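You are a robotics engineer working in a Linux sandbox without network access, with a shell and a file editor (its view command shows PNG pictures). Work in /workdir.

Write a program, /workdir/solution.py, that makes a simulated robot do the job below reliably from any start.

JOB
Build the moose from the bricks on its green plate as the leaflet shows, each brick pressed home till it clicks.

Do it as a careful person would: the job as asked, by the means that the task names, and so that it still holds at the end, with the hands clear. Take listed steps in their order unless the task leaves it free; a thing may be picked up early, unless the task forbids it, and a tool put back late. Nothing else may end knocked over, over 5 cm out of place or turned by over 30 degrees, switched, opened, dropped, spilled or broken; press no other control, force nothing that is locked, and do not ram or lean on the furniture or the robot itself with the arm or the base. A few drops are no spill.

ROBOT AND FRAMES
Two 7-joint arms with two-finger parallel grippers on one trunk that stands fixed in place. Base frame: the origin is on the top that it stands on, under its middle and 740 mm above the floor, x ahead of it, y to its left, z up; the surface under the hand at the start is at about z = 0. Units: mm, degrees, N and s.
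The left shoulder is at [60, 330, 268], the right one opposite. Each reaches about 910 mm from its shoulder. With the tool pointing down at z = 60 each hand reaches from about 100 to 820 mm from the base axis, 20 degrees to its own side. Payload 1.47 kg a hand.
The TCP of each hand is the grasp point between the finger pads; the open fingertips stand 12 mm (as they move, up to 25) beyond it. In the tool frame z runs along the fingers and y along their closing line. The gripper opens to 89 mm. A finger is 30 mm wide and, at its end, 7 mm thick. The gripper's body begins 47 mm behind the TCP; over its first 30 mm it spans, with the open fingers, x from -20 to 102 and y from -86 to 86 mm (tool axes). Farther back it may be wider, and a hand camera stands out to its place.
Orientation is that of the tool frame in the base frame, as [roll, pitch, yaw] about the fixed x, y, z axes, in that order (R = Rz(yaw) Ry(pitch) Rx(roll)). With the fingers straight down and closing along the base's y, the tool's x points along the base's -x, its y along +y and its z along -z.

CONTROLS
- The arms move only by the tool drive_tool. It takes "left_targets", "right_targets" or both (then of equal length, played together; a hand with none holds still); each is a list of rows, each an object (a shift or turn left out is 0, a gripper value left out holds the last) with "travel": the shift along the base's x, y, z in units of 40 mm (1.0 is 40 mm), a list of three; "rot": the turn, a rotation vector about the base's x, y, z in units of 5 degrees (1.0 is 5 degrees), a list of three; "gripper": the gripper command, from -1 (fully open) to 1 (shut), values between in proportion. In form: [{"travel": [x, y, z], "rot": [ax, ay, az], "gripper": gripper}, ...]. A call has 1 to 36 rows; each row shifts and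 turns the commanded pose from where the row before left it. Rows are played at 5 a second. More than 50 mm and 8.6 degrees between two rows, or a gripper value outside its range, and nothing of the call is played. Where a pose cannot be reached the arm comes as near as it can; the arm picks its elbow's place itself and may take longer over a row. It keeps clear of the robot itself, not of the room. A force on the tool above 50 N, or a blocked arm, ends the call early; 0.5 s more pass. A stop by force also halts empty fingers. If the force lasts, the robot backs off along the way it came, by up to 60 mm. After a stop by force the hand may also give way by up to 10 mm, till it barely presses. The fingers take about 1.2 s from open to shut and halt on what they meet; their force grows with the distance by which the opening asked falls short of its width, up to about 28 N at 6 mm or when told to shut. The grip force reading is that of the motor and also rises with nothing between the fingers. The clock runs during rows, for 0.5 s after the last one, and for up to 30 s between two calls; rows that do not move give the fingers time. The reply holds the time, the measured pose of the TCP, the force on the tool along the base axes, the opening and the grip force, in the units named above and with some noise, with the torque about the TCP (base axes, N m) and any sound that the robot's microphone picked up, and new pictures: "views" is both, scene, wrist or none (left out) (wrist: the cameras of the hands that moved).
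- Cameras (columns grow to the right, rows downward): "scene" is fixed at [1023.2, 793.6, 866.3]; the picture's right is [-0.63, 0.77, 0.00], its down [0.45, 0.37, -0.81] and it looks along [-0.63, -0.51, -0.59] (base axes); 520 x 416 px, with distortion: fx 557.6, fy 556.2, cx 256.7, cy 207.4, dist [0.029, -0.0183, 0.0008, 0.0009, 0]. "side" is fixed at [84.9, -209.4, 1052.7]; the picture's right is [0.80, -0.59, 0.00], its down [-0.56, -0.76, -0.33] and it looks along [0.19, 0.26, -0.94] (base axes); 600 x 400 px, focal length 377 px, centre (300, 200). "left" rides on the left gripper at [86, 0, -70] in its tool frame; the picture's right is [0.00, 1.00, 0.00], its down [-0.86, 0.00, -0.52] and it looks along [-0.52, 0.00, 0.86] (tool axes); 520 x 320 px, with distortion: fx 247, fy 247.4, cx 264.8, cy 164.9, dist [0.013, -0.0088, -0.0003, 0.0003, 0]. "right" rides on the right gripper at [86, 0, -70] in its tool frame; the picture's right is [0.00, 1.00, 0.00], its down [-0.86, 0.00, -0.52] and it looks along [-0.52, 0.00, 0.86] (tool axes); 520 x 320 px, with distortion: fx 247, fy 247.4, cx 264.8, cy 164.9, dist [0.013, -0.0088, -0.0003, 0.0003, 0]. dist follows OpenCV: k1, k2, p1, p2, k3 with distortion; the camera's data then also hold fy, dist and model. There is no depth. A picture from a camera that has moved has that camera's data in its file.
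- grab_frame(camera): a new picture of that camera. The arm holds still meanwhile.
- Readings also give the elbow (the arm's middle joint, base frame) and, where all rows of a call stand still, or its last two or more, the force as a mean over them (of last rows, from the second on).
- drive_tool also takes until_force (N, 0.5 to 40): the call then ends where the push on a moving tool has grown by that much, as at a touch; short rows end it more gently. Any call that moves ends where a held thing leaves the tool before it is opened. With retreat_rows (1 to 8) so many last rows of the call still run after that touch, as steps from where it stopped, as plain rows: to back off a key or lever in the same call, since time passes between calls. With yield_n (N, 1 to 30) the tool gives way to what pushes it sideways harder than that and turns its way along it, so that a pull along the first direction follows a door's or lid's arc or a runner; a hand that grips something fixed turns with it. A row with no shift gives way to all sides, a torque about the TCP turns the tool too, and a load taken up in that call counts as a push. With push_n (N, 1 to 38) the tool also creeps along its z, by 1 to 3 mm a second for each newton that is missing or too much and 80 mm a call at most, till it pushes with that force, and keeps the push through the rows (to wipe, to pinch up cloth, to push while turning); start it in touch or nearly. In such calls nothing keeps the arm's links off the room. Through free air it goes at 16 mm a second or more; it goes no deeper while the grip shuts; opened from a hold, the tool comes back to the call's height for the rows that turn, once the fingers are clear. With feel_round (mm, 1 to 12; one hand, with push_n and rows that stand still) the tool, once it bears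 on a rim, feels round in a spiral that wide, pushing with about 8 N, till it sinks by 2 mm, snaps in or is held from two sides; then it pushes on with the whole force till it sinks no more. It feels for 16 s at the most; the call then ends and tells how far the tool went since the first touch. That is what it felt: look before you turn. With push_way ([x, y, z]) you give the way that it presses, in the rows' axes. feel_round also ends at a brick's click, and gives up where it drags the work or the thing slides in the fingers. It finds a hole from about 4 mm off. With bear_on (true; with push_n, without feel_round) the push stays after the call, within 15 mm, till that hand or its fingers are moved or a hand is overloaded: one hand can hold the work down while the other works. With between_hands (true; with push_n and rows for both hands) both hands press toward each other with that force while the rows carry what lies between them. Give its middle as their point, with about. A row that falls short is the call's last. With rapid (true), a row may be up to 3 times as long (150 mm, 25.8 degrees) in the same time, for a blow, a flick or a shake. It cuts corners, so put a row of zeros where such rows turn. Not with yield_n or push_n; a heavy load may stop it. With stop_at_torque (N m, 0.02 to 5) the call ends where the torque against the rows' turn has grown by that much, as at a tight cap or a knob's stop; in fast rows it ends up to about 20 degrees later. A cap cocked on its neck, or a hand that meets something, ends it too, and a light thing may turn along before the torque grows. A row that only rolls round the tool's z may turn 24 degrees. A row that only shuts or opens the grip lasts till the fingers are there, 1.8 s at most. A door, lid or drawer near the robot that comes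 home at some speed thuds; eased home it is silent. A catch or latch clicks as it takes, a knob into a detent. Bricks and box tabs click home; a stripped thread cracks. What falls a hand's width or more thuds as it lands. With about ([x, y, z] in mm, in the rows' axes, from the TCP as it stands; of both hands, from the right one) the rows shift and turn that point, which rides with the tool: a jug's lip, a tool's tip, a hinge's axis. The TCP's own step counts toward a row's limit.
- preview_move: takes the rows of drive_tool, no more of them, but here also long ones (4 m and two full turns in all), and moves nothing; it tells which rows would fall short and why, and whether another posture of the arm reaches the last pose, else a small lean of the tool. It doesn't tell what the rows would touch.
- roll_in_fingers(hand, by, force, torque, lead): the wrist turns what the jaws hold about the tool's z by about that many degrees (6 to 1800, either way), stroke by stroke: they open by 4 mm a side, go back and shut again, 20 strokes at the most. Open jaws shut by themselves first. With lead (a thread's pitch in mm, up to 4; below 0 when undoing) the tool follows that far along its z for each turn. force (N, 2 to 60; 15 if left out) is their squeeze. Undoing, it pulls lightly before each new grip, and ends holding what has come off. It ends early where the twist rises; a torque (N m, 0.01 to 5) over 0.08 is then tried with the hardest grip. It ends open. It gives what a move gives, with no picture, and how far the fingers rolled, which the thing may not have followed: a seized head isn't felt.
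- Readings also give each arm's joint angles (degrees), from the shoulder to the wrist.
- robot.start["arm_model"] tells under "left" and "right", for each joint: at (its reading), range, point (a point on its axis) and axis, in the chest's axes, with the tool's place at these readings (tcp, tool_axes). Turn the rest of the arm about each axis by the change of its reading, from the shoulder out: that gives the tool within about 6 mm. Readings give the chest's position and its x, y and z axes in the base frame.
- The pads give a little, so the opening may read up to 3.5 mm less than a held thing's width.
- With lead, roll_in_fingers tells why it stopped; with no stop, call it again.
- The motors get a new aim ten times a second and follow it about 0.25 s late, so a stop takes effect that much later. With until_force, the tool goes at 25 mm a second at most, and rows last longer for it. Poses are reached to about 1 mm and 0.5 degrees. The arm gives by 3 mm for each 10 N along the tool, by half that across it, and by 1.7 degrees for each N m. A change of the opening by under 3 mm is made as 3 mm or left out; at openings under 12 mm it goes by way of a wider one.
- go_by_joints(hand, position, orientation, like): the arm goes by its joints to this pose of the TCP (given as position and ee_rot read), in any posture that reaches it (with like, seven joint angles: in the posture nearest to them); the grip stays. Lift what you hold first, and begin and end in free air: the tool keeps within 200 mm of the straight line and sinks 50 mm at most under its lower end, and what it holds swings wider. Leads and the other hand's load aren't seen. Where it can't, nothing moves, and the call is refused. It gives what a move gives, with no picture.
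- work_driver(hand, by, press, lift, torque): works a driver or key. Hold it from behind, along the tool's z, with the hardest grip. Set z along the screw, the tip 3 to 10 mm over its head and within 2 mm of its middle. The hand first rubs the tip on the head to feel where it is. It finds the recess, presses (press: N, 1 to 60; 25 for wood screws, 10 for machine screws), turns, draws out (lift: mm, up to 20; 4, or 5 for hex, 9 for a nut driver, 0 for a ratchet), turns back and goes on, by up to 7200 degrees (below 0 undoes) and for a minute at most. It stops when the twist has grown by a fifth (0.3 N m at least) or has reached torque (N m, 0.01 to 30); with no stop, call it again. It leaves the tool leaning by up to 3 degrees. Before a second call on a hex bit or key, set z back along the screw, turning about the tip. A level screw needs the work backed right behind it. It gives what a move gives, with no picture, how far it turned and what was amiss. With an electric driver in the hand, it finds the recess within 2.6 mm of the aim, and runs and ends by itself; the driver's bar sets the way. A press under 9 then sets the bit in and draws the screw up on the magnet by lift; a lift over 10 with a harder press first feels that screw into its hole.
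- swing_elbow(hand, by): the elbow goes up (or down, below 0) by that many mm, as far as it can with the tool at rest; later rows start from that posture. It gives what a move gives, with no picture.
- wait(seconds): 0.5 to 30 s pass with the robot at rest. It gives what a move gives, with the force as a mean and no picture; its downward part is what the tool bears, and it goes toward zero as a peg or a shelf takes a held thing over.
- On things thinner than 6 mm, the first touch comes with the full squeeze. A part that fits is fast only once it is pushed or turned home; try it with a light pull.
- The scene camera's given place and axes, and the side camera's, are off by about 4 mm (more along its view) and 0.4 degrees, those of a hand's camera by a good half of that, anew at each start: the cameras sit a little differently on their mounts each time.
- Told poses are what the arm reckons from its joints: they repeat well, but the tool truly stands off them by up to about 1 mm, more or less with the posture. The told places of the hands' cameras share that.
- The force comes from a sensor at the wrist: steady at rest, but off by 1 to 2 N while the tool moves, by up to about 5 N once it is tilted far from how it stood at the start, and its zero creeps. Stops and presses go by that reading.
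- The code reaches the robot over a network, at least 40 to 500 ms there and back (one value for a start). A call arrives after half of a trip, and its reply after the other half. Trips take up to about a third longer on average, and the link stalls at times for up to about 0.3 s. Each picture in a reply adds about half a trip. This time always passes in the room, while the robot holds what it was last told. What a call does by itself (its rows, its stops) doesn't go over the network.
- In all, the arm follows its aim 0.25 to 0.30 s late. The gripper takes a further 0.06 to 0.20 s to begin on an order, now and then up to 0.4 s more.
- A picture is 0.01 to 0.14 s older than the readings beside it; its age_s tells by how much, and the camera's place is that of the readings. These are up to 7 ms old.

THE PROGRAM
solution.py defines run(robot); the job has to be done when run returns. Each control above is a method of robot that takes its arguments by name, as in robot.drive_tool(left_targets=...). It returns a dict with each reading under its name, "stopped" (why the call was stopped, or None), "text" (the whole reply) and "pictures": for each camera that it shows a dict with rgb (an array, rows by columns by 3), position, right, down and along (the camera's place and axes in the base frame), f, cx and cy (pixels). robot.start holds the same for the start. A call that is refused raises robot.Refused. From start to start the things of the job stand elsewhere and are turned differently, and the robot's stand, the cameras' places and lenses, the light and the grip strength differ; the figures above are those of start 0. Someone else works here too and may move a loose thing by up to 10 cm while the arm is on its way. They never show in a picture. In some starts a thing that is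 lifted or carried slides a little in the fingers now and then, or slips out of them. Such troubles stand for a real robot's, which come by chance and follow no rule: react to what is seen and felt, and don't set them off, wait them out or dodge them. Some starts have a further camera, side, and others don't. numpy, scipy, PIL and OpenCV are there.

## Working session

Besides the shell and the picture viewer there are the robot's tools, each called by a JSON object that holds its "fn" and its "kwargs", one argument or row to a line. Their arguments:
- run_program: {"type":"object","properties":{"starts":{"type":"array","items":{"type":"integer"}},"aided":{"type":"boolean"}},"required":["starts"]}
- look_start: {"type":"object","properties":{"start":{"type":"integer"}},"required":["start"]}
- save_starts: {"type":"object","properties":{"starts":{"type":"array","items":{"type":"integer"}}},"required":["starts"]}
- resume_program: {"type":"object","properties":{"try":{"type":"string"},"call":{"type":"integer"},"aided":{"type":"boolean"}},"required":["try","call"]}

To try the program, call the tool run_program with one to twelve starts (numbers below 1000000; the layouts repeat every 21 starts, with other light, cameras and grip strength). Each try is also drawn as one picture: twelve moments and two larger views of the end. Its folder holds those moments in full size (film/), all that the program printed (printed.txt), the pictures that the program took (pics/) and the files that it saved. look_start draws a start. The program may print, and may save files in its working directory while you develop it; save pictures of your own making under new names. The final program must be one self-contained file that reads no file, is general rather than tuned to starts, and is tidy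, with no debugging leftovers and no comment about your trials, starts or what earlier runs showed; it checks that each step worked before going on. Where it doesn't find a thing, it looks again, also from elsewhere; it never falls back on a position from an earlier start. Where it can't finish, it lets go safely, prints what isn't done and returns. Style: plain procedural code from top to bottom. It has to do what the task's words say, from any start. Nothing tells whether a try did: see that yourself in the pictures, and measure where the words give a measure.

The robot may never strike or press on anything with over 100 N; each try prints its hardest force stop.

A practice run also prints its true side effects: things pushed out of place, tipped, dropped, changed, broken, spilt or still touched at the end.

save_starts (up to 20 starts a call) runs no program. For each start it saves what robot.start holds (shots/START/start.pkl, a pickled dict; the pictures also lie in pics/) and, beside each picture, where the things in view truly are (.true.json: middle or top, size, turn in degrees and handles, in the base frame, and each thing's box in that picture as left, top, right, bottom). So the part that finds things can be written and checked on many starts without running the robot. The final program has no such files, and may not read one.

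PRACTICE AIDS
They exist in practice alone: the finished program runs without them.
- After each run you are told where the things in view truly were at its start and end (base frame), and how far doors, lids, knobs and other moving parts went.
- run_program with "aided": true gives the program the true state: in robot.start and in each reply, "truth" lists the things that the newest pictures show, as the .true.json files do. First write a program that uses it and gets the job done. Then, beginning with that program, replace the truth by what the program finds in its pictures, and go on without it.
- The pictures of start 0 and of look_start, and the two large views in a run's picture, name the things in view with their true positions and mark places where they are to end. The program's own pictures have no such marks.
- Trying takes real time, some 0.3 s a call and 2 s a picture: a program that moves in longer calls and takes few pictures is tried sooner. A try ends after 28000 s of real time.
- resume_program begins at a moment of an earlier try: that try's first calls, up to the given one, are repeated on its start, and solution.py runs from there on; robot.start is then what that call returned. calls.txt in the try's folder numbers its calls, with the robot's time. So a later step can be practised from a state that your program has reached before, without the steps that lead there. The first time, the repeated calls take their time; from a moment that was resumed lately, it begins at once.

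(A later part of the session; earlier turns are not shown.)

```bash
cd /workdir/w && cat mot.py hook.py
```

```text
# ---------------------------------------------------------------- the arms

def order(control, **arguments):
    NOW['reading'] = getattr(NOW['robot'], control)(**arguments)
    NOW['sounds'] = ' '.join(line for line in NOW['reading']['text'].splitlines() if line.startswith('heard'))
    NOW['clicks'] += NOW['sounds'].count('click')
    NOW['joints'] += NOW['sounds'].count('click') - NOW['sounds'].count('pop')
    if any(l.startswith('heard') and l != 'heard: click' for l in heard()): note('  ', heard())  #dev
    return NOW['reading']


def tool_of(hand):
    reading = NOW['reading']
    return pose(reading[hand + '_position'], Rotation.from_euler('xyz', reading[hand + '_ee_rot'], degrees=True).as_matrix())


def width_of(hand):
    return NOW['reading'][hand + '_grip_width']


def force_of(hand):
    return np.array(NOW['reading'][hand + '_contact_force'])


def other_hand(hand):
    return 'left' if hand == 'right' else 'right'


def hanging(place, yaw):
    return pose(place, turn(Z * yaw) @ DOWN)


def posture(hand, frame):
    """The wrist's distance and azimuth from the shoulder, the tool's height, its twist against the arm and its lean."""
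    wrist = apply(frame, -WRIST * Z) - (SHOULDER[0], SHOULDER[1] * SIDE[hand], 0)
    azimuth = np.degrees(np.arctan2(wrist[1], wrist[0]))
    lean = unit(np.cross(-Z, frame[:3, 2])) * angle_between(-Z, frame[:3, 2])
    ahead = turn(-lean) @ frame[:3, 0]
    twist = (np.degrees(np.arctan2(ahead[1], ahead[0])) - azimuth + 180) % 360 - 180
    return np.r_[np.hypot(wrist[0], wrist[1]), azimuth, frame[2, 3], twist, lean]


def from_posture(hand, values):
    distance, azimuth, height, twist = values[:4]
    rotation = turn(values[4:]) @ turn(Z * (twist + azimuth + 180)) @ DOWN
    wrist = turn(Z * azimuth) @ X * distance + (SHOULDER[0], SHOULDER[1] * SIDE[hand], 0)
    return pose(np.r_[wrist[:2] + WRIST * rotation[:2, 2], height], rotation)


def between(hand, start, end, step=46, swing=8):
    """Poses from after start to end, swinging about the shoulder and never across the wrist's stop."""
    first = posture(hand, start)
    change = posture(hand, end) - first
    if abs(change[3]) > 345:
        change[3] -= 360 * np.sign(change[3])
    trial = [from_posture(hand, first + change * part) for part in np.linspace(0, 1, 9)]
    steps = np.array([difference(b, a) for a, b in zip(trial, trial[1:])])
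    count = int(8 * max(np.linalg.norm(steps[:, :3], axis=1).max() / step, np.linalg.norm(steps[:, 3:], axis=1).max() / swing)) + 1
    return [from_posture(hand, first + change * (k + 1) / count) for k in range(count)]


def rows_through(hand, frames, **pace):
    poses = [AIM[hand]]
    for frame in frames:
        poses += between(hand, poses[-1], frame, **pace)
    steps = [difference(b, a) for a, b in zip(poses, poses[1:])]
    return [{'travel': (step[:3] / 40).tolist(), 'rot': (step[3:] / 5).tolist()} for step in steps]


def in_reach(hand, frames):
    try:
        text = NOW['robot'].preview_move(**{hand + '_targets': rows_through(hand, frames, step=130, swing=35)})['text']
    except NOW['robot'].Refused:
        note('   refused', __import__('sys').exc_info()[1])  #dev
        return False
    NOW['preview'] = text  #dev
    return 'every row is in reach' in text


def command(hand, frames, width=None, step=46, **options):
    """Send the tool through poses; tells whether nothing stopped it."""
    rows = rows_through(hand, frames, step=step)
    if width is not None:
        rows[0]['gripper'] = 1 - 2 * width / OPEN
    for first in range(0, len(rows), 36):
        if order('drive_tool', **{hand + '_targets': rows[first:first + 36]}, **options)['stopped']:
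            if options.get('until_force', 9) > 2: note('  stopped', hand, NOW['reading']['stopped'][:90], np.round(difference(tool_of(hand), frames[-1]), 1))  #dev
            AIM[hand] = tool_of(hand)
            return False
    AIM[hand] = frames[-1]
    return True


def drive(hand, frames, width=None, step=46, **options):
    """Move the tool through poses in free air; tells whether it got to the last."""
    if not command(hand, frames, width, step, **options):
        return False
    miss = difference(tool_of(hand), frames[-1])
    if np.linalg.norm(miss[:3]) < 4 and np.linalg.norm(miss[3:]) < 2:
        return True
    note('  missed', hand, np.round(miss, 1), heard())  #dev
    AIM[hand] = tool_of(hand)
    return False


def steady(hand):
    """The motors follow their aim in coarse steps, so a reading at rest only draws the reckoned aim part of the way."""
    AIM[hand] = nudged(AIM[hand], 0.45 * difference(tool_of(hand), AIM[hand]))


def home_in(hand, frame):
    """Correct the tool's place till it lies over a pose."""
    for _ in range(4):
        if np.linalg.norm(difference(tool_of(hand), frame)[:2]) < 0.45:
            break
        steady(hand)
        drive(hand, [frame])


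def set_width(hand, width):
    order('drive_tool', **{hand + '_targets': [{'gripper': 1 - 2 * width / OPEN}]})


def go_by_joints(hand, frame):
    """Take a pose with the elbow up and in line with the hand."""
    _, azimuth, _, twist = posture(hand, frame)[:4]
    try:
        order('go_by_joints', hand=hand, position=frame[:3, 3].tolist(),
              orientation=Rotation.from_matrix(frame[:3, :3]).as_euler('xyz', degrees=True).tolist(),
              like=[-SIDE[hand] * azimuth, -15, 0, 125, 0, 70, SIDE[hand] * twist])
    except NOW['robot'].Refused:
        note('  joints refused', __import__('sys').exc_info()[1])  #dev
        return
    AIM[hand] = tool_of(hand)


def snapshot(hand):
    other = other_hand(hand)
    view = make_view(NOW['reading']['pictures'][hand], hand, tool_of(hand))
    blockers = hand_boxes(tool_of(hand), width_of(hand))[:6] + hand_boxes(tool_of(other), width_of(other)) + STAND
    keep(view, hand, blockers)  #dev
    return screened(view, blockers)


def look(hand):
    order('drive_tool', **{hand + '_targets': [{}]}, views='wrist')
    steady(hand)
    return snapshot(hand)


# ---------------------------------------------------------------- keeping clear

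def shape_boxes(name, frame, studs=STUD_HIGH, grow=0.0):
    a, b, h = SHAPES[name]['half'] + grow
    top = 2 * h - grow + studs
    if SHAPES[name]['sloped']:
        return [box(frame, (-a, -b, -grow), (PITCH - a, b, top)), box(frame, (-a, -b, -grow), (a, b, LIP + grow))] + [
            box(frame @ pose((a, 0, LIP + grow), turn(Y * np.degrees(np.arctan2(HIGH - LIP, 2 * a - PITCH)))),
                (-np.hypot(HIGH - LIP, 2 * a - PITCH), -b, -LIP), (0, b, 0))]
    if name == 'round':
        return drum(frame, a, -grow, top)
    return [box(frame, (-a, -b, -grow), (a, b, top))]


def seat(piece):
    """Where a piece of the leaflet belongs, in the plate's frame."""
    _, _, column, row, height, yaw = piece
    return pose(((column - 4.5) * PITCH, (row - 2.5) * PITCH, THIN + height), turn(Z * yaw))


def model_parts(plate):
    """The shape and pose of the plate and of each piece on it; one that hasn't clicked yet stands a little higher."""
    return [('plate', plate)] + [(piece[1], plate @ raised(seat(piece), SCENE['proud'].get(piece, 0))) for piece in SCENE['built']]


def model_boxes(plate, **sizes):
    return [part for name, frame in model_parts(plate) for part in shape_boxes(name, frame, **sizes)]


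def ground_boxes():
    frame, half = SCENE['mat']
    return [box(pose(), (-200, -900, -50), (900, 900, 0)), box(frame, (*-half - 3, 0), (*half + 3, MAT))]


def obstacles(without=None):
    """The things on the table, as boxes."""
    leaflet = box(pose((mat_ends(SCENE['mat'])[1] - 4, SCENE['mat'][0][1, 3], 0), turn(Y * 25)), (0, -330, 0), (60, 330, 310))
    loose = [part for thing in SCENE['loose'] if thing is not without for part in shape_boxes(thing['shape'], thing['pose'])]
    return [leaflet] + loose + model_boxes(SCENE['plate'])


def gaps(boxes, others):
    """The gap from each box to the nearest of the others (below 0: they overlap), by separating axes."""
    first, first_half = map(np.array, zip(*boxes))
    second, second_half = map(np.array, zip(*others))
    apart = first[:, None, :3, 3] - second[:, :3, 3]
    outside = np.linalg.norm((np.abs(np.einsum('nmi,mij->nmj', apart, second[:, :3, :3])) - second_half).clip(0), axis=-1)
    n, m = np.nonzero(outside - np.linalg.norm(first_half, axis=1)[:, None] < FAR)
    one, two = first[n, :3, :3].transpose(0, 2, 1), second[m, :3, :3].transpose(0, 2, 1)
    axes = np.concatenate([one, two, unit(np.cross(one[:, :, None], two[:, None]).reshape(-1, 9, 3))], 1)
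    spans = np.abs(axes @ one.transpose(0, 2, 1)) @ first_half[n, :, None] + np.abs(axes @ two.transpose(0, 2, 1)) @ second_half[m, :, None]
    separation = np.where(np.linalg.norm(axes, axis=-1) > 0.5, (np.abs(axes @ apart[n, m, :, None]) - spans)[..., 0], -np.inf).max(1)
    nearest = np.full(len(first), float(FAR))
    np.minimum.at(nearest, n, separation)
    return nearest


def carried_boxes(tool, width, load):
    return hand_boxes(tool, width) + (shape_boxes(load['shape'], tool @ load['grip']) if load else [])


def route(hand, start, end, width, load, others):
    """Poses that lead from start to end as low as the things on the table allow, or None."""
    way = [start] + between(hand, start, end, 35, 16)
    others = others + ground_boxes()
    heights = []
    for frame in way[1:-1]:
        for height in range(LOW, 330, 15):
            boxes = carried_boxes(raised(frame, height - frame[2, 3]), width, load)
            if gaps(boxes, others).min() > 16 and gaps(boxes, STAND).min() > 2:
                heights.append(height)
                break
        else:
            return None
    heights = np.array([start[2, 3], *heights, end[2, 3]])
    needed = np.r_[0, heights[1:-1], 0]
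    heights = np.maximum.reduce([heights, np.roll(needed, 1), np.roll(needed, -1)])
    heights = np.minimum(np.maximum.accumulate(heights), np.maximum.accumulate(heights[::-1])[::-1])
    bends = [k for k in range(len(way)) if k in (0, len(way) - 1) or np.ptp(heights[k - 1:k + 2]) > 0.1]
    frames = [raised(way[k], heights[k] - way[k][2, 3]) for k in bends] + [end]
    return [frame for before, frame in zip([start] + frames, frames) if np.abs(difference(frame, before)).max() > 0.1] or [end]


def travel(hand, end, width=None):
    """Bring the hand and what it holds to a pose; tells whether it got there."""
    frames = route(hand, AIM[hand], end, width_of(hand) if width is None else width, SCENE['load'].get(hand), obstacles())
    return frames is not None and in_reach(hand, frames) and drive(hand, frames, width)


def park(hand):
    """Bring a hand to its place of rest and set its elbow."""
    values = posture(hand, hanging((REST[0], REST[1] * SIDE[hand], REST[2]), 0))
    values[3] = np.clip(posture(hand, AIM[hand])[3], -100, 100)
    rest = from_posture(hand, values)
    if np.linalg.norm(AIM[hand][:3, 3] - rest[:3, 3]) > 20:
        if not travel(hand, rest):
            note('  park by joints', hand, NOW.get('preview', '')[-200:])  #dev
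            drive(hand, [backed(AIM[hand], 60)])
            drive(hand, [raised(AIM[hand], max(REST[2] - AIM[hand][2, 3], 0))])
        go_by_joints(hand, rest)


def make_ready(hand):
    """Clear the way for a hand, and unwind its shoulder if it has to be."""
    park(other_hand(hand))
    if abs(NOW['reading'][hand + '_joint angles'][2]) > 70:
        note('  unwind', hand, NOW['reading'][hand + '_joint angles'])  #dev
        park(hand)


# ---- dev hook
import pickle as _pk, os as _os, glob as _gl, time as _tm
_T0 = _tm.time()
_N = {'view': 0, 'cp': 0}
np.set_printoptions(suppress=True, linewidth=200)
def note(*a):
    print(*[str(x).replace('  ', ' ').replace('  ', ' ') if isinstance(x, np.ndarray) else x for x in a], flush=True, file=open('log.txt', 'a'))
def heard():
    return [l[:260] for l in NOW['reading']['text'].split('\n') if not any(l.startswith(k) for k in ('left_', 'right_', 'chest', 'clock', 'truth', 'left joints', 'right joints'))]
def keep(view, hand, blockers):
    _os.makedirs('v', exist_ok=True)
    r = NOW['reading']
    if 'truth' in r: NOW['truth'] = r['truth']
    _pk.dump(dict(pic=r['pictures'][hand], hand=hand, tool=view['tool'], width=width_of(hand), blockers=blockers, MOUNT=dict(MOUNT), SCENE=SCENE, clock=r['clock'], truth=r.get('truth')), open('v/%03d.pkl' % _N['view'], 'wb'))
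    _N['view'] += 1
def against(name, frame):
    tag = 'v%d' % (_N['view'] - 1)
    T = NOW.get('truth')
    if not T: return tag
    c = apply(frame, Z * (SHAPES[name]['height'] + STUD_HIGH) / 2)
    T = [t for t in T if ('base plate' in t['name']) == (name == 'plate')]
    if not T: return tag
    t = min(T, key=lambda t: np.linalg.norm(t['centre'] - c))
    if np.linalg.norm(t['centre'] - c) > 15: return tag
    return tag + ' err %s %.1f' % (np.round(c - t['centre'], 1).tolist(), (np.degrees(np.arctan2(frame[1, 0], frame[0, 0])) - t['yaw'] + 45) % 90 - 45)
def brief(t):
    return (t['shape'], np.round(middle_of(SHAPES[t['shape']], t['pose'])).astype(int).tolist(), round(float(angle_between(t['pose'][:3, 2], Z))), round(float(t['mean']), 2))
def checkpoint(tag, **more):
    _os.makedirs('cp', exist_ok=True)
    _pk.dump(dict(tag=tag, MOUNT=dict(MOUNT), AIM=AIM, SCENE=SCENE, more=more, joints=NOW['joints'], clock=NOW['reading']['clock']), open('cp/%07.1f_%s%d.pkl' % (NOW['reading']['clock'], tag, len(SCENE['built'])), 'wb'))
def resume():
    if NOW['reading']['clock'] < 1: return False
    c = _pk.load(open(open('/workdir/w/resume.txt').read().strip(), 'rb'))
    MOUNT.update(c['MOUNT']); SCENE.update(c['SCENE']); NOW['more'] = c['more']; AIM.update(c.get('AIM', {})); NOW['joints'] = c.get('joints', len(SCENE['built'])); SCENE.setdefault('proud', {}); SCENE.setdefault('tried', []); [t.setdefault('checked', False) for t in SCENE['loose']]
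    note('resumed', c['tag'], c['clock'], NOW['reading']['clock'])
    return True
def final_check():
    import resource
    (lambda *a: (note(*a), print(*a)))('END built', len(SCENE['built']), 'joints', NOW['joints'], 'clock', NOW['reading']['clock'], 'real', int(_tm.time() - _T0), 'cpu', int(_tm.process_time()), 'MB', resource.getrusage(0).ru_maxrss // 1024)
```

```bash
cd /workdir/w && sed -n 1,470p main.py
```

```text
# ---------------------------------------------------------------- looking over the table

def survey(height):
    """Pictures of the whole table, by both hands at once."""
    views = []
    for hand, side in SIDE.items():
        go_by_joints(hand, hanging((350, 480 * side, 300), 90 * side))
    for x, y, yaw in SURVEY:
        ends = {hand: hanging((x, y * side, height), yaw * side) for hand, side in SIDE.items()}
        rows = {hand: rows_through(hand, [ends[hand]]) for hand in SIDE}
        count = max(map(len, rows.values())) + 1
        for first in range(0, count, 36):
            order('drive_tool', **{hand + '_targets': (rows[hand] + [{}] * count)[first:min(first + 36, count)] for hand in SIDE},
                  views='wrist' if first + 36 >= count else 'none')
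        for hand in SIDE:
            AIM[hand] = ends[hand] if np.abs(difference(tool_of(hand), ends[hand])).max() < 2 else tool_of(hand)
            views.append(snapshot(hand))
    return views


def views_of(place, outlooks, hands):
    """Pictures of a place, each from about a given side and height, as far as these hands get there."""
    views = []
    for yaw, height in outlooks:
        options = []
        for hand, more, away in product(hands, (0, 30, -30), (0, 70, 140)):
            tool = hanging(place * [1, 1, 0] + Z * height - turn(Z * (yaw + more)) @ X * away, yaw + more)
            boxes = carried_boxes(tool, OPEN, SCENE['load'].get(hand))
            if within_reach(hand, tool) and gaps(boxes, obstacles() + STAND).min() > 20:
                options.append((effort(hand, tool) / 3 + abs(more) / 20 + away / 50 + 2 * (hand != SCENE['hand']), hand, tool))
        for _, hand, tool in sorted(options, key=lambda option: option[0])[:4]:
            make_ready(hand)
            if travel(hand, tool, None if hand in SCENE['load'] else OPEN):
                SCENE['hand'] = hand
                views.append(look(hand))
                break
    return views


def model_edges():
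    parts = []
    for name, frame in model_parts(pose()):
        edges = SHAPES[name]['edges']
        parts.append(np.c_[apply(frame, edges[:, :3]), (edges[:, 3:12].reshape(-1, 3) @ frame[:3, :3].T).reshape(-1, 9), edges[:, 12:]])
    return np.concatenate(parts)


def model_bulk(plate):
    """The boxes that hide the model's edges from each other."""
    return model_boxes(plate, studs=0, grow=-0.5)


def yaw_of(frame):
    return np.degrees(np.arctan2(frame[1, 0], frame[0, 0]))


def levelled(plate):
    """A plate whose middle is well on the mat lies flat on it."""
    if off_mat(SCENE['mat'], plate[:3, 3]) > -25:
        return plate
    return pose(np.r_[plate[:2, 3], MAT], turn(Z * yaw_of(plate)))


def fit_model(views, start, hiding, near):
    """The model's pose, truest near a place on it, and how well the views bear it out."""
    def boxes(frame):
        return model_bulk(frame) + list(hiding)

    edges = model_edges()
    weighted = edges.copy()
    if near is not None:
        weighted[:, 13] *= 1.5 / (1 + (np.linalg.norm(edges[:, :3] - near, axis=1) / 45) ** 2)
    frame = refine(views, weighted, levelled(start), [6, 6, 0.7, 0.2, 0.2, 6], (4, 3, 2, 1.5, 1, 1, 0.7), boxes)
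    return frame, evidence(views, edges, frame, boxes(frame))[1]


def gauge(views, plate):
    """Calibrate the cameras on the plate, and take their height from the ground that it lies on."""
    plate = calibrate(views, plate)
    flat = off_mat(SCENE['mat'], plate[:3, 3]) < 0
    error = plate[2, 3] - MAT if flat else apply(plate, corners(SHAPES['plate']))[:, 2].min()
    for hand in SIDE:
        MOUNT[hand] = MOUNT[hand] @ pose(error * np.array([0, -0.514, 0.857]))
    return raised(plate, -error)


def firm_way_round(plate):
    """Of the plate's two ways round, the one in which a push on the first brick can't tip it over the mat's edge."""
    leaning = 1 if angle_between(plate[:3, 2], Z) > 2.5 else -1
    ways = [plate, plate @ pose(rotation=turn(Z * 180))]
    return max(ways, key=lambda way: leaning * off_mat(SCENE['mat'], (way @ seat(LEAFLET[0]))[:3, 3]))


def take_stock():
    """Find the mat, the plate and the loose pieces, and calibrate the cameras on the plate; tells whether the plate is found."""
    for hand in SIDE:
        drive(hand, [raised(AIM[hand], 330 - AIM[hand][2, 3])])
    views = []
    for height in (200, 250):
        views += survey(height)
        SCENE['mat'] = find_mat(views)
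        plate = find_plate(views)
        near = [view for hand in SIDE for view in best_views([view for view in views if view['hand'] == hand], plate[:3, 3], 6, 60)]
        if SCENE['mat'] is not None and near:
            SCENE['plate'] = gauge(near, plate)
            note('gauged', evidence(near, SHAPES['plate']['edges'], SCENE['plate']))  #dev
            if evidence(near, SHAPES['plate']['edges'], SCENE['plate'])[1] > 0.08:
                break
        MOUNT.update({hand: pose() for hand in SIDE})
    else:
        return False
    close = []
    for hand in SIDE:
        azimuth = posture(hand, hanging(plate[:3, 3], 0))[1]
        close += views_of(plate[:3, 3], [(azimuth + 180 + twist * SIDE[hand], height) for twist, height in CALIBRATION], [hand])
    SCENE['plate'] = firm_way_round(levelled(gauge(near + close, SCENE['plate'])))
    SCENE['mat'] = find_mat(views)
    note('plate', np.round(SCENE['plate'][:3, 3], 1), against('plate', SCENE['plate']), len(close), [np.round(difference(MOUNT[h], pose()), 1).tolist() for h in SIDE])  #dev
    update_loose(views + close, work_region(SCENE['mat']), 48)
    return True


def update_loose(views, region, tries):
    """Strike off the loose things that the views don't bear out, and add those that they show in a region."""
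    bricks, first = model_boxes(SCENE['plate'], grow=2)[1:], not SCENE['loose'] + SCENE['built']
    views = [screened(view, bricks) for view in views] if bricks else views
    for thing in SCENE['loose']:
        showing = best_views(views, middle_of(SHAPES[thing['shape']], thing['pose']), 4)
        if len(showing) > 1 and refit(thing, showing)[1] < 0.12:
            forget(thing)
    known = SCENE['loose'] + [{'shape': 'plate', 'pose': SCENE['plate']}]
    found = find_things(views, SCENE['mat'], known, () if first else in_doubt(), region, tries)
    SCENE['loose'] += [dict(thing, checked=not first) for thing in found]
    wanted = sort_out()
    note('  loose', len(known) - 1, [brief(t) for t in SCENE['loose'][len(known) - 1:] if tries < 30 or t['mean'] < 0.2], 'missing', [LEAFLET.index(p) for p, t in zip(to_build(), wanted) if not t])  #dev
    SCENE['loose'] = [thing for thing in SCENE['loose'] if thing['mean'] > 0.25 or any(thing is other for other in wanted)]


def nearby_poses(views, start, hiding):
    """The poses within a few centimetres of a start at which the model's edges match the views best."""
    edges, boxes = model_edges()[::2], model_bulk(start) + list(hiding)
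    shifts, yaws = grid_points((-25, -25), (26, 26), 2.5, 0), range(-12, 13, 3)
    scores = np.zeros((len(yaws), *shifts.shape[:2]))
    for view in views:
        points, _, normals, scale, weights, _ = outline(view, edges, start, boxes)
        for k, yaw in enumerate(yaws if len(points) else []):
            pixels, _, seen = project(view, apply(start @ pose(rotation=turn(Z * yaw)) @ inverse(start), points) + shifts[..., None, :])
            field = sample(view['field'], pixels, 1.3 * np.median(scale)) @ [1, -1j]
            scores[k] += ((field * (normals @ [1, 1j]) ** 2).real * seen) @ weights
    peaks = np.argwhere(scores == maximum_filter(scores, 3))
    peaks = peaks[np.argsort(-scores[tuple(peaks.T)])[:4]]
    return [pose(shifts[i, j]) @ start @ pose(rotation=turn(Z * yaws[k])) for k, i, j in peaks]


def model_stands(views, hiding=(), near=None, starts=()):
    """Whether the views show the model about where it was or at other starts; if so, its pose is brought up to date.
    The studs also match a whole pitch away, so a new place has to match clearly better than the old one, in several views."""
    plate, mean = fit_model(views, SCENE['plate'], hiding, near)
    edges, neighbours = model_edges(), [plate @ pose(PITCH * way) for way in (X, -X, Y, -Y)]
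    beside = max(evidence(views, edges, frame, model_bulk(frame) + list(hiding))[1] for frame in neighbours)
    note('  model', np.round(difference(plate, SCENE['plate']), 1), '%.2f %.2f' % (mean, beside), against('plate', plate))  #dev
    if mean < max(0.2, beside + 0.03):
        frames = [frame for start in [SCENE['plate'], *starts] for frame in nearby_poses(views, start, hiding)]
        other, better = max((fit_model(views, frame, hiding, near) for frame in frames), key=lambda fit: fit[1])
        if better > mean + 0.04:
            note('  sought', np.round(difference(other, SCENE['plate']), 1), '%.2f' % better, against('plate', other))  #dev
            if len(views) == 1:
                return False
            plate, mean = other, better
    if mean > 0.04:
        SCENE['plate'] = levelled(plate)
    return mean > 0.04


def find_model(views):
    """Whether the views show the model, also if it has been moved by a hand's width."""
    shape, place = SHAPES['plate'], SCENE['plate'][:3, 3]
    showing = best_views(views, place, 4, 60) or views[:4]
    plate = search(showing, shape, [resting(shape, turn(Z * yaw), place, MAT) for yaw in range(0, 180, 3)], 120, 2.5)[1]
    return model_stands(showing, starts=[plate, plate @ pose(rotation=turn(Z * 180))])


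def search_height():
    return 240 if len(SCENE['built']) > 11 else 190


def views_around(place, hands=SIDE):
    return views_of(place, [(yaw, search_height()) for yaw in (180, 60, -60)], hands)


def look_around(place, radius, earlier=()):
    """Look over a patch of the table again from three sides."""
    views = views_around(place) + list(earlier)
    if views:
        cells = grid_points(*AREA, CELL, 0)
        update_loose(views, work_region(SCENE['mat']) & (np.linalg.norm((cells - place)[..., :2], axis=-1) < radius), 12)


def unexplained(view):
    """The view without the outlines of the things that are known for sure."""
    free, bulk = np.ones(view['depth'].shape, np.uint8), model_bulk(SCENE['plate'])
    for name, frame in model_parts(SCENE['plate']) + [(thing['shape'], thing['pose']) for thing in SCENE['loose'] if thing['mean'] > SURE]:
        edges = SHAPES[name]['edges']
        columns, rows = np.rint(outline(view, edges[edges[:, 15] > 0], frame, bulk)[1]).astype(int).T
        free[rows, columns] = 0
    free = cv2.erode(free, cv2.getStructuringElement(cv2.MORPH_ELLIPSE, (5, 5)))[..., None]
    return dict(view, field=view['field'] * free, tensor=view['tensor'] * free)


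def perches():
    """Where a fallen piece may lie on, against or beside the model: a place, how far around it, the ground's height and a tilt."""
    plate, level = SCENE['plate'], np.eye(3)
    for x, y in product((-1, 0, 1), (-1, 1)):
        place = apply(plate, np.array([70 * x, 35 * y, 0]))
        tilts = [level] + [turn(15 * np.cross(Z, plate[:3, :3] @ outward)) for outward in (x * X, y * Y) if outward.any()]
        yield from [(place, 40, place[2], tilt) for tilt in tilts] + [(place, 40, place[2] + THIN + STUD_HIGH, level)]
    taken = np.concatenate([np.zeros((1, 3))] + [studs_under(piece) for piece in SCENE['built']])
    for name, frame in model_parts(pose())[1:]:
        bare = [stud for stud in apply(frame, SHAPES[name]['studs']) if np.linalg.norm(taken - stud, axis=1).min() > 5]
        if len(bare) > 1:
            place = apply(plate, np.mean(bare, 0))
            yield place, np.ptp(bare, axis=0).max() / 2 + 12, place[2] + STUD_HIGH, level


def find_stray(views, name):
    """The likeliest pose of a piece that has fallen onto the model or close to it."""
    shape, bulk = SHAPES[name], model_bulk(SCENE['plate'])
    body = dict(shape, edges=shape['edges'][shape['edges'][:, 15] > 0])
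    views = [unexplained(view) for view in views]
    showing = [screened(view, bulk[1:]) for view in views]
    rough = [search(showing, body, [resting(shape, tilt @ spin, place, ground) for spin in spins], shift)
             for place, shift, ground, tilt in perches() for spins in lies(shape, True)]
    found = []
    for _, start in sorted(rough, key=lambda item: -item[0])[:12]:
        frame = refine(views, shape['edges'], start, [5, 5, 3, 6, 6, 10], (2.5, 2, 1.5, 1, 1), lambda _: bulk)
        score, mean = evidence(views, shape['edges'], frame, bulk)
        flat = grounded(shape, frame, SCENE['mat'])
        found.append({'shape': name, 'pose': frame if flat is None else flat, 'score': score, 'mean': mean})
    note('  stray', [brief(t) + (round(float(t['score'])),) for t in sorted(found, key=lambda guess: -guess['score'])[:2]])  #dev
    return max(found, key=lambda guess: guess['score'])


def inspect_model(hands=SIDE):
    """Look at the model from three sides, for its place and for pieces that have fallen onto it."""
    views = views_around(SCENE['plate'][:3, 3], hands)
    if views and find_model(views) and not SCENE['load']:
        for name in in_doubt():
            guess = find_stray(views, name)
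            if guess['mean'] > 0.08:
                SCENE['loose'] = [thing for thing in SCENE['loose'] if thing['mean'] > SURE or not overlap(thing, guess)]
                SCENE['loose'].append(dict(guess, options={name: guess}, tint=None, checked=True))


def look_everywhere():
    for hand in SIDE:
        park(hand)
    views = survey(search_height() + 10)
    find_model(views)
    update_loose(views, work_region(SCENE['mat']), 25)


def to_build():
    return [piece for piece in LEAFLET if piece not in SCENE['built']]


def sort_out():
    """Decide which loose thing is which of the pieces still to be built."""
    things = match_up(SCENE['loose'], to_build())
    for piece, thing in zip(to_build(), things):
        if thing:
            thing.update(shape=piece[1], pose=thing['options'][piece[1]]['pose'])
    return things


def in_doubt():
    """The shapes of the pieces still to be built that aren't clearly seen anywhere."""
    return sorted({piece[1] for piece, thing in zip(to_build(), sort_out()) if not thing or thing['options'][piece[1]]['mean'] < SURE})


# ---------------------------------------------------------------- choosing grips

def within_reach(hand, tool):
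    distance, _, _, twist = posture(hand, tool)[:4]
    return 170 < distance < 670 and abs(twist) < 160


def effort(hand, tool):
    distance, azimuth, _, twist = posture(hand, tool)[:4]
    return ((distance - 400) / 150) ** 2 + (twist / 110) ** 4 + (azimuth / 70) ** 2


def room(tool, span, opening, others):
    """The least gap that the hand keeps on its way in to a pose and as it shuts."""
    boxes = hand_boxes(tool, span)[:2] + hand_boxes(tool, opening) + hand_boxes(backed(tool, 35), opening) + hand_boxes(backed(tool, LOOK), opening)
    found = gaps(boxes, others + STAND)
    return min(found[:2].min(), found[2:4].min(), found[4:].min() - 3)


def off_the_ground(tool, span, opening):
    return gaps(hand_boxes(tool, span) + hand_boxes(tool, opening)[:2], ground_boxes() + shape_boxes('plate', SCENE['plate'])).min() > 0.5


def opening_for(tool, span, others):
    """The room that the hand has at a grip, up to as much as it needs, and the opening that leaves it the most."""
    openings = [span + more for more in (8, 14) if off_the_ground(tool, span, span + more)]
    return max([(min(room(tool, span, opening, others), 5), opening) for opening in openings], default=(-1, span))


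def building_grips(piece):
    """The tool's poses in a piece's frame from which it can be pressed on."""
    name = piece[1]
    shape = SHAPES[name]
    slide = {'2x4': -8, 'slope': -3, 'long slope': -4}.get(name, 0)
    tips = {'flat': 2.2, 'round': MAT + 1.3}.get(name, 7)
    return [hanging((slide, 0, tips + finger_reach(2 * shape['half'][1])), yaw) for yaw in range(0, 360, {'round': 30, '2x2': 90}.get(name, 180))]


def spins(name):
    return [pose(rotation=turn(Z * yaw)) for yaw in range(0, 360, SHAPES[name]['repeat'] or 30)]


def building_plans(thing, piece):
    """Ways to take a thing straight to its seat, the easiest first."""
    name, plans = piece[1], []
    span = 2 * SHAPES[name]['half'][1]
    if thing['pose'][2, 2] < 0.8:
        return plans
    others = obstacles(thing)
    for grip in building_grips(piece):
        end = SCENE['plate'] @ seat(piece) @ grip
        end_room = gaps(hand_boxes(raised(end, 2.5 * (name == 'flat')), span + 7), others + STAND).min()
        for spin in spins(name) * int(end_room > -0.5):
            start = thing['pose'] @ spin @ grip
            hands = [hand for hand in SIDE if within_reach(hand, start) and within_reach(hand, end)]
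            start_room, opening = opening_for(start, span, others) if hands else (0, 0)
            for hand in hands * int(start_room > 1.5):
                cost = effort(hand, start) + effort(hand, end) - 0.5 * start_room - 0.5 * min(end_room, 2)
                cost += abs(posture(hand, start)[3] - posture(hand, end)[3]) / 200 + (hand != SCENE['hand']) * 0.8
                plans.append({'hand': hand, 'grip': spin @ grip, 'held': inverse(spin @ grip), 'span': span, 'wide': span,
                              'opening': opening, 'end': end, 'cost': cost, 'spin': spin})
    return sorted(plans, key=lambda plan: plan['cost'])


def turns_to_go(name, rotation):
    """How many quarter turns in the fingers set a piece upright."""
    axis = np.abs(rotation[2]).argmax()
    if axis == 2:
        return 0 if rotation[2, 2] > 0 else 2
    if SHAPES[name]['sloped']:
        return 1 if axis == 0 and rotation[2, 0] > 0 else 2 if axis == 1 else 3
    return 1 if axis == 0 or SHAPES[name]['long'] < 6 else 2


def covered(name, grip, span):
    """How much of a piece's side a pad covers, in square mm."""
    shape = SHAPES[name]
    steps = np.linspace(-0.9, 0.9, 10)
    spots = np.array(np.meshgrid(steps, steps, steps)).reshape(3, -1).T * shape['half'] * ([0, 0, 1] if name == 'round' else 1) + Z * shape['half'][2]
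    solid = spots[:, 2] < (np.interp(spots[:, 0], [PITCH - shape['half'][0], shape['half'][0]], [HIGH, LIP]) if shape['sloped'] else np.inf)
    x, _, z = apply(inverse(grip), spots).T
    return (solid & (np.abs(x) < 15) & (np.abs(z - finger_reach(span) + 15) < 15)).mean() * 8 * shape['half'].prod() / span


def resting_grips(name, frame, rolls):
    """Every way to take a resting piece; a short one may be taken askew, as the jaws then turn it square, and a slope by its lip."""
    shape = SHAPES[name]
    half, up = shape['half'], np.abs(frame[2, :3]).argmax()
    downward = -np.sign(frame[2, up]) * np.eye(3)[up]
    if name == 'round':
        lines = turn(np.outer(range(0, 360, 20), Z)) @ Y if up == 2 else [Z, -Z, np.cross(Z, downward), np.cross(downward, Z)]
    else:
        lines = [sign * np.eye(3)[k] for k in range(3) for sign in (1, -1) if k != up and half[k] < 35]
    skews = (0, 20, -20, 38, -38) if name == '2x2' else (0,) if name == 'round' and up == 2 else (0, 18, -18)
    for line in lines:
        studs, by_lip = STUD_HIGH * abs(line[2]), shape['sloped'] and line[0] != 0
        span = 2 * (half[0] if name == 'round' and not studs else np.abs(line) @ half) + studs
        level = pose(Z * (half[2] + studs / 2), np.c_[np.cross(line, downward), line, downward])
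        length = np.abs(level[:3, 0]) @ half
        slides = (0, -6, 6) + (12 - length, length - 12) * int(length > 20)
        for pitch, slide, skew, roll in product(range(-60, 61, 15), slides, skews, rolls):
            askew = turn(Z * skew) @ turn(X * roll)
            wide = np.abs(askew[:, 1]) @ [2 * min(length + abs(slide), 20), span, 2 * half[up]]
            for rise in (0, 4, 8):
                depth = min(half[up] - 2 - 15 * abs(np.sin(np.radians(pitch))), 6 + 2 * by_lip) + by_lip - rise
                tool = backed(pose(Z * depth, turn(Y * pitch)), finger_reach(span))
                grip, square = level @ pose(X * slide, askew) @ tool, level @ pose(X * slide) @ tool
                if off_the_ground(frame @ grip, span, wide + 8):
                    cover = covered(name, square, span)
                    if cover > (15 if name == 'flat' else 70):
                        yield {'grip': grip, 'held': inverse(square), 'span': span, 'wide': wide,
                               'cost': abs(skew) / 25 + abs(slide) / 30 - min(cover, 300) / 100 + 10 * by_lip}
                    break


def free_spots(thing):
    """Places on the mat with room around them, the handiest first."""
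    cells = grid_points((150, -400), (520, 400), 15, MAT).reshape(-1, 3)
    radius = SHAPES[thing['shape']]['radius']
    free = np.minimum(footprint(SHAPES['plate'], SCENE['plate'], cells) - 50, -off_mat(SCENE['mat'], cells))
    for other in SCENE['loose']:
        if other is not thing:
            free = np.minimum(free, footprint(SHAPES[other['shape']], other['pose'], cells))
    cost = np.linalg.norm(cells - thing['pose'][:3, 3], axis=1) / 3 + np.linalg.norm(cells - SCENE['plate'][:3, 3], axis=1) / 2
    cost += np.abs(cells[:, 0] - 350) / 2 + 8 * (radius + 45 - free).clip(0)
    spots = []
    for cell in cells[cost.argsort()]:
        if all(np.linalg.norm(cell - spot) > 70 for spot in spots) and len(spots) < 6:
            spots.append(cell)
    return spots


def leans_for(name, held):
    """The turns of the tool at which a held piece lies level, nearest to upright first."""
    x, _, z = held[:3, np.abs(held[1, :3]).argmin()]
    pitch = np.degrees(np.arctan2(-x, z)) % 90
    leans = [DOWN @ turn(Y * lean) for lean in (pitch, pitch - 90) if abs(lean) < 62]
    return sorted(leans, key=lambda lean: turns_to_go(name, lean @ held[:3, :3]))


def setting_down(hand, name, held, span, lean, spots, others):
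    """The tool's pose that sets a held piece down on one of the spots, and how far it then drops."""
    for spot in spots:
        ends = [resting(SHAPES[name], turn(Z * yaw) @ lean @ held[:3, :3], spot, MAT) @ inverse(held) for yaw in range(0, 360, 30)]
        for end in sorted(ends, key=lambda end: effort(hand, end))[:5]:
            drop = max(0, 1 - gaps(hand_boxes(end, span), ground_boxes()).min())
            if within_reach(hand, end) and room(raised(end, drop), span, span + 10, others) > 5:
                return raised(end, drop), drop
    return None, np.inf


def moving_plans(thing, gain, rolls=(0,)):
    """Ways to take a thing to a free spot on the mat and bring it so many turns nearer to upright, the easiest first."""
    name, frame = thing['shape'], thing['pose']
    others, spots, plans = obstacles(thing), free_spots(thing), []
    turns = turns_to_go(name, frame[:3, :3]) - gain
    for plan in resting_grips(name, frame, rolls) if turns >= 0 else []:
        start = frame @ plan['grip']
        hands = [hand for hand in SIDE if within_reach(hand, start)]
        leans = [lean for lean in leans_for(name, plan['held']) if turns_to_go(name, lean @ plan['held'][:3, :3]) <= turns]
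        start_room, opening = opening_for(start, plan['wide'], others) if hands and leans else (0, 0)
        if start_room > 0.5:
            cost = plan['cost'] + (angle_between(start[:3, 2], -Z) / 30) ** 2 - start_room - gaps(hand_boxes(start, opening), STAND).min() / 4
            plans += [dict(plan, hand=hand, opening=opening, lean=lean, cost=cost + effort(hand, start)) for hand in hands for lean in leans]
    for plan in sorted(plans, key=lambda plan: plan['cost']):
        end, drop = setting_down(plan['hand'], name, plan['held'], plan['span'], plan['lean'], spots, others)
        if drop < 8:
            yield dict(plan, end=end)


def thumb_grips(piece):
    """The tool's poses in the plate's frame with the fingertips on a seated piece's studs, and the opening for them."""
    shape = SHAPES[piece[1]]
    top, width, yaw = apply(seat(piece), shape['studs'].mean(0)), 0, piece[5] + 90
    if piece in ANTLERS:
        across = apply(seat(twin_of(piece)), shape['studs'].mean(0))
        top, width, yaw = (top + across) / 2, np.linalg.norm(top - across) - 10, 0
    elif not shape['sloped']:
        top, width, yaw = studs_under(piece).mean(0) + Z * shape['height'], 12, piece[5]
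    grips = [hanging(top + Z * (STUD_HIGH + finger_reach(width)), yaw + more) for more in (0, 180)]
    return [grip for grip in grips if gaps(hand_boxes(raised(grip, 5), width), model_boxes(pose())).min() > 0], width


def first_feasible(plans, thing, most):
    """The first plan that the arm can follow and hasn't tried yet; of plans that are nearly alike only one is tried."""
    tried = []
    for plan in plans:
        start = thing['pose'] @ plan['grip']
        apart = [difference(start, other) for hand, other in tried + SCENE['tried'] if hand == plan['hand']]
```

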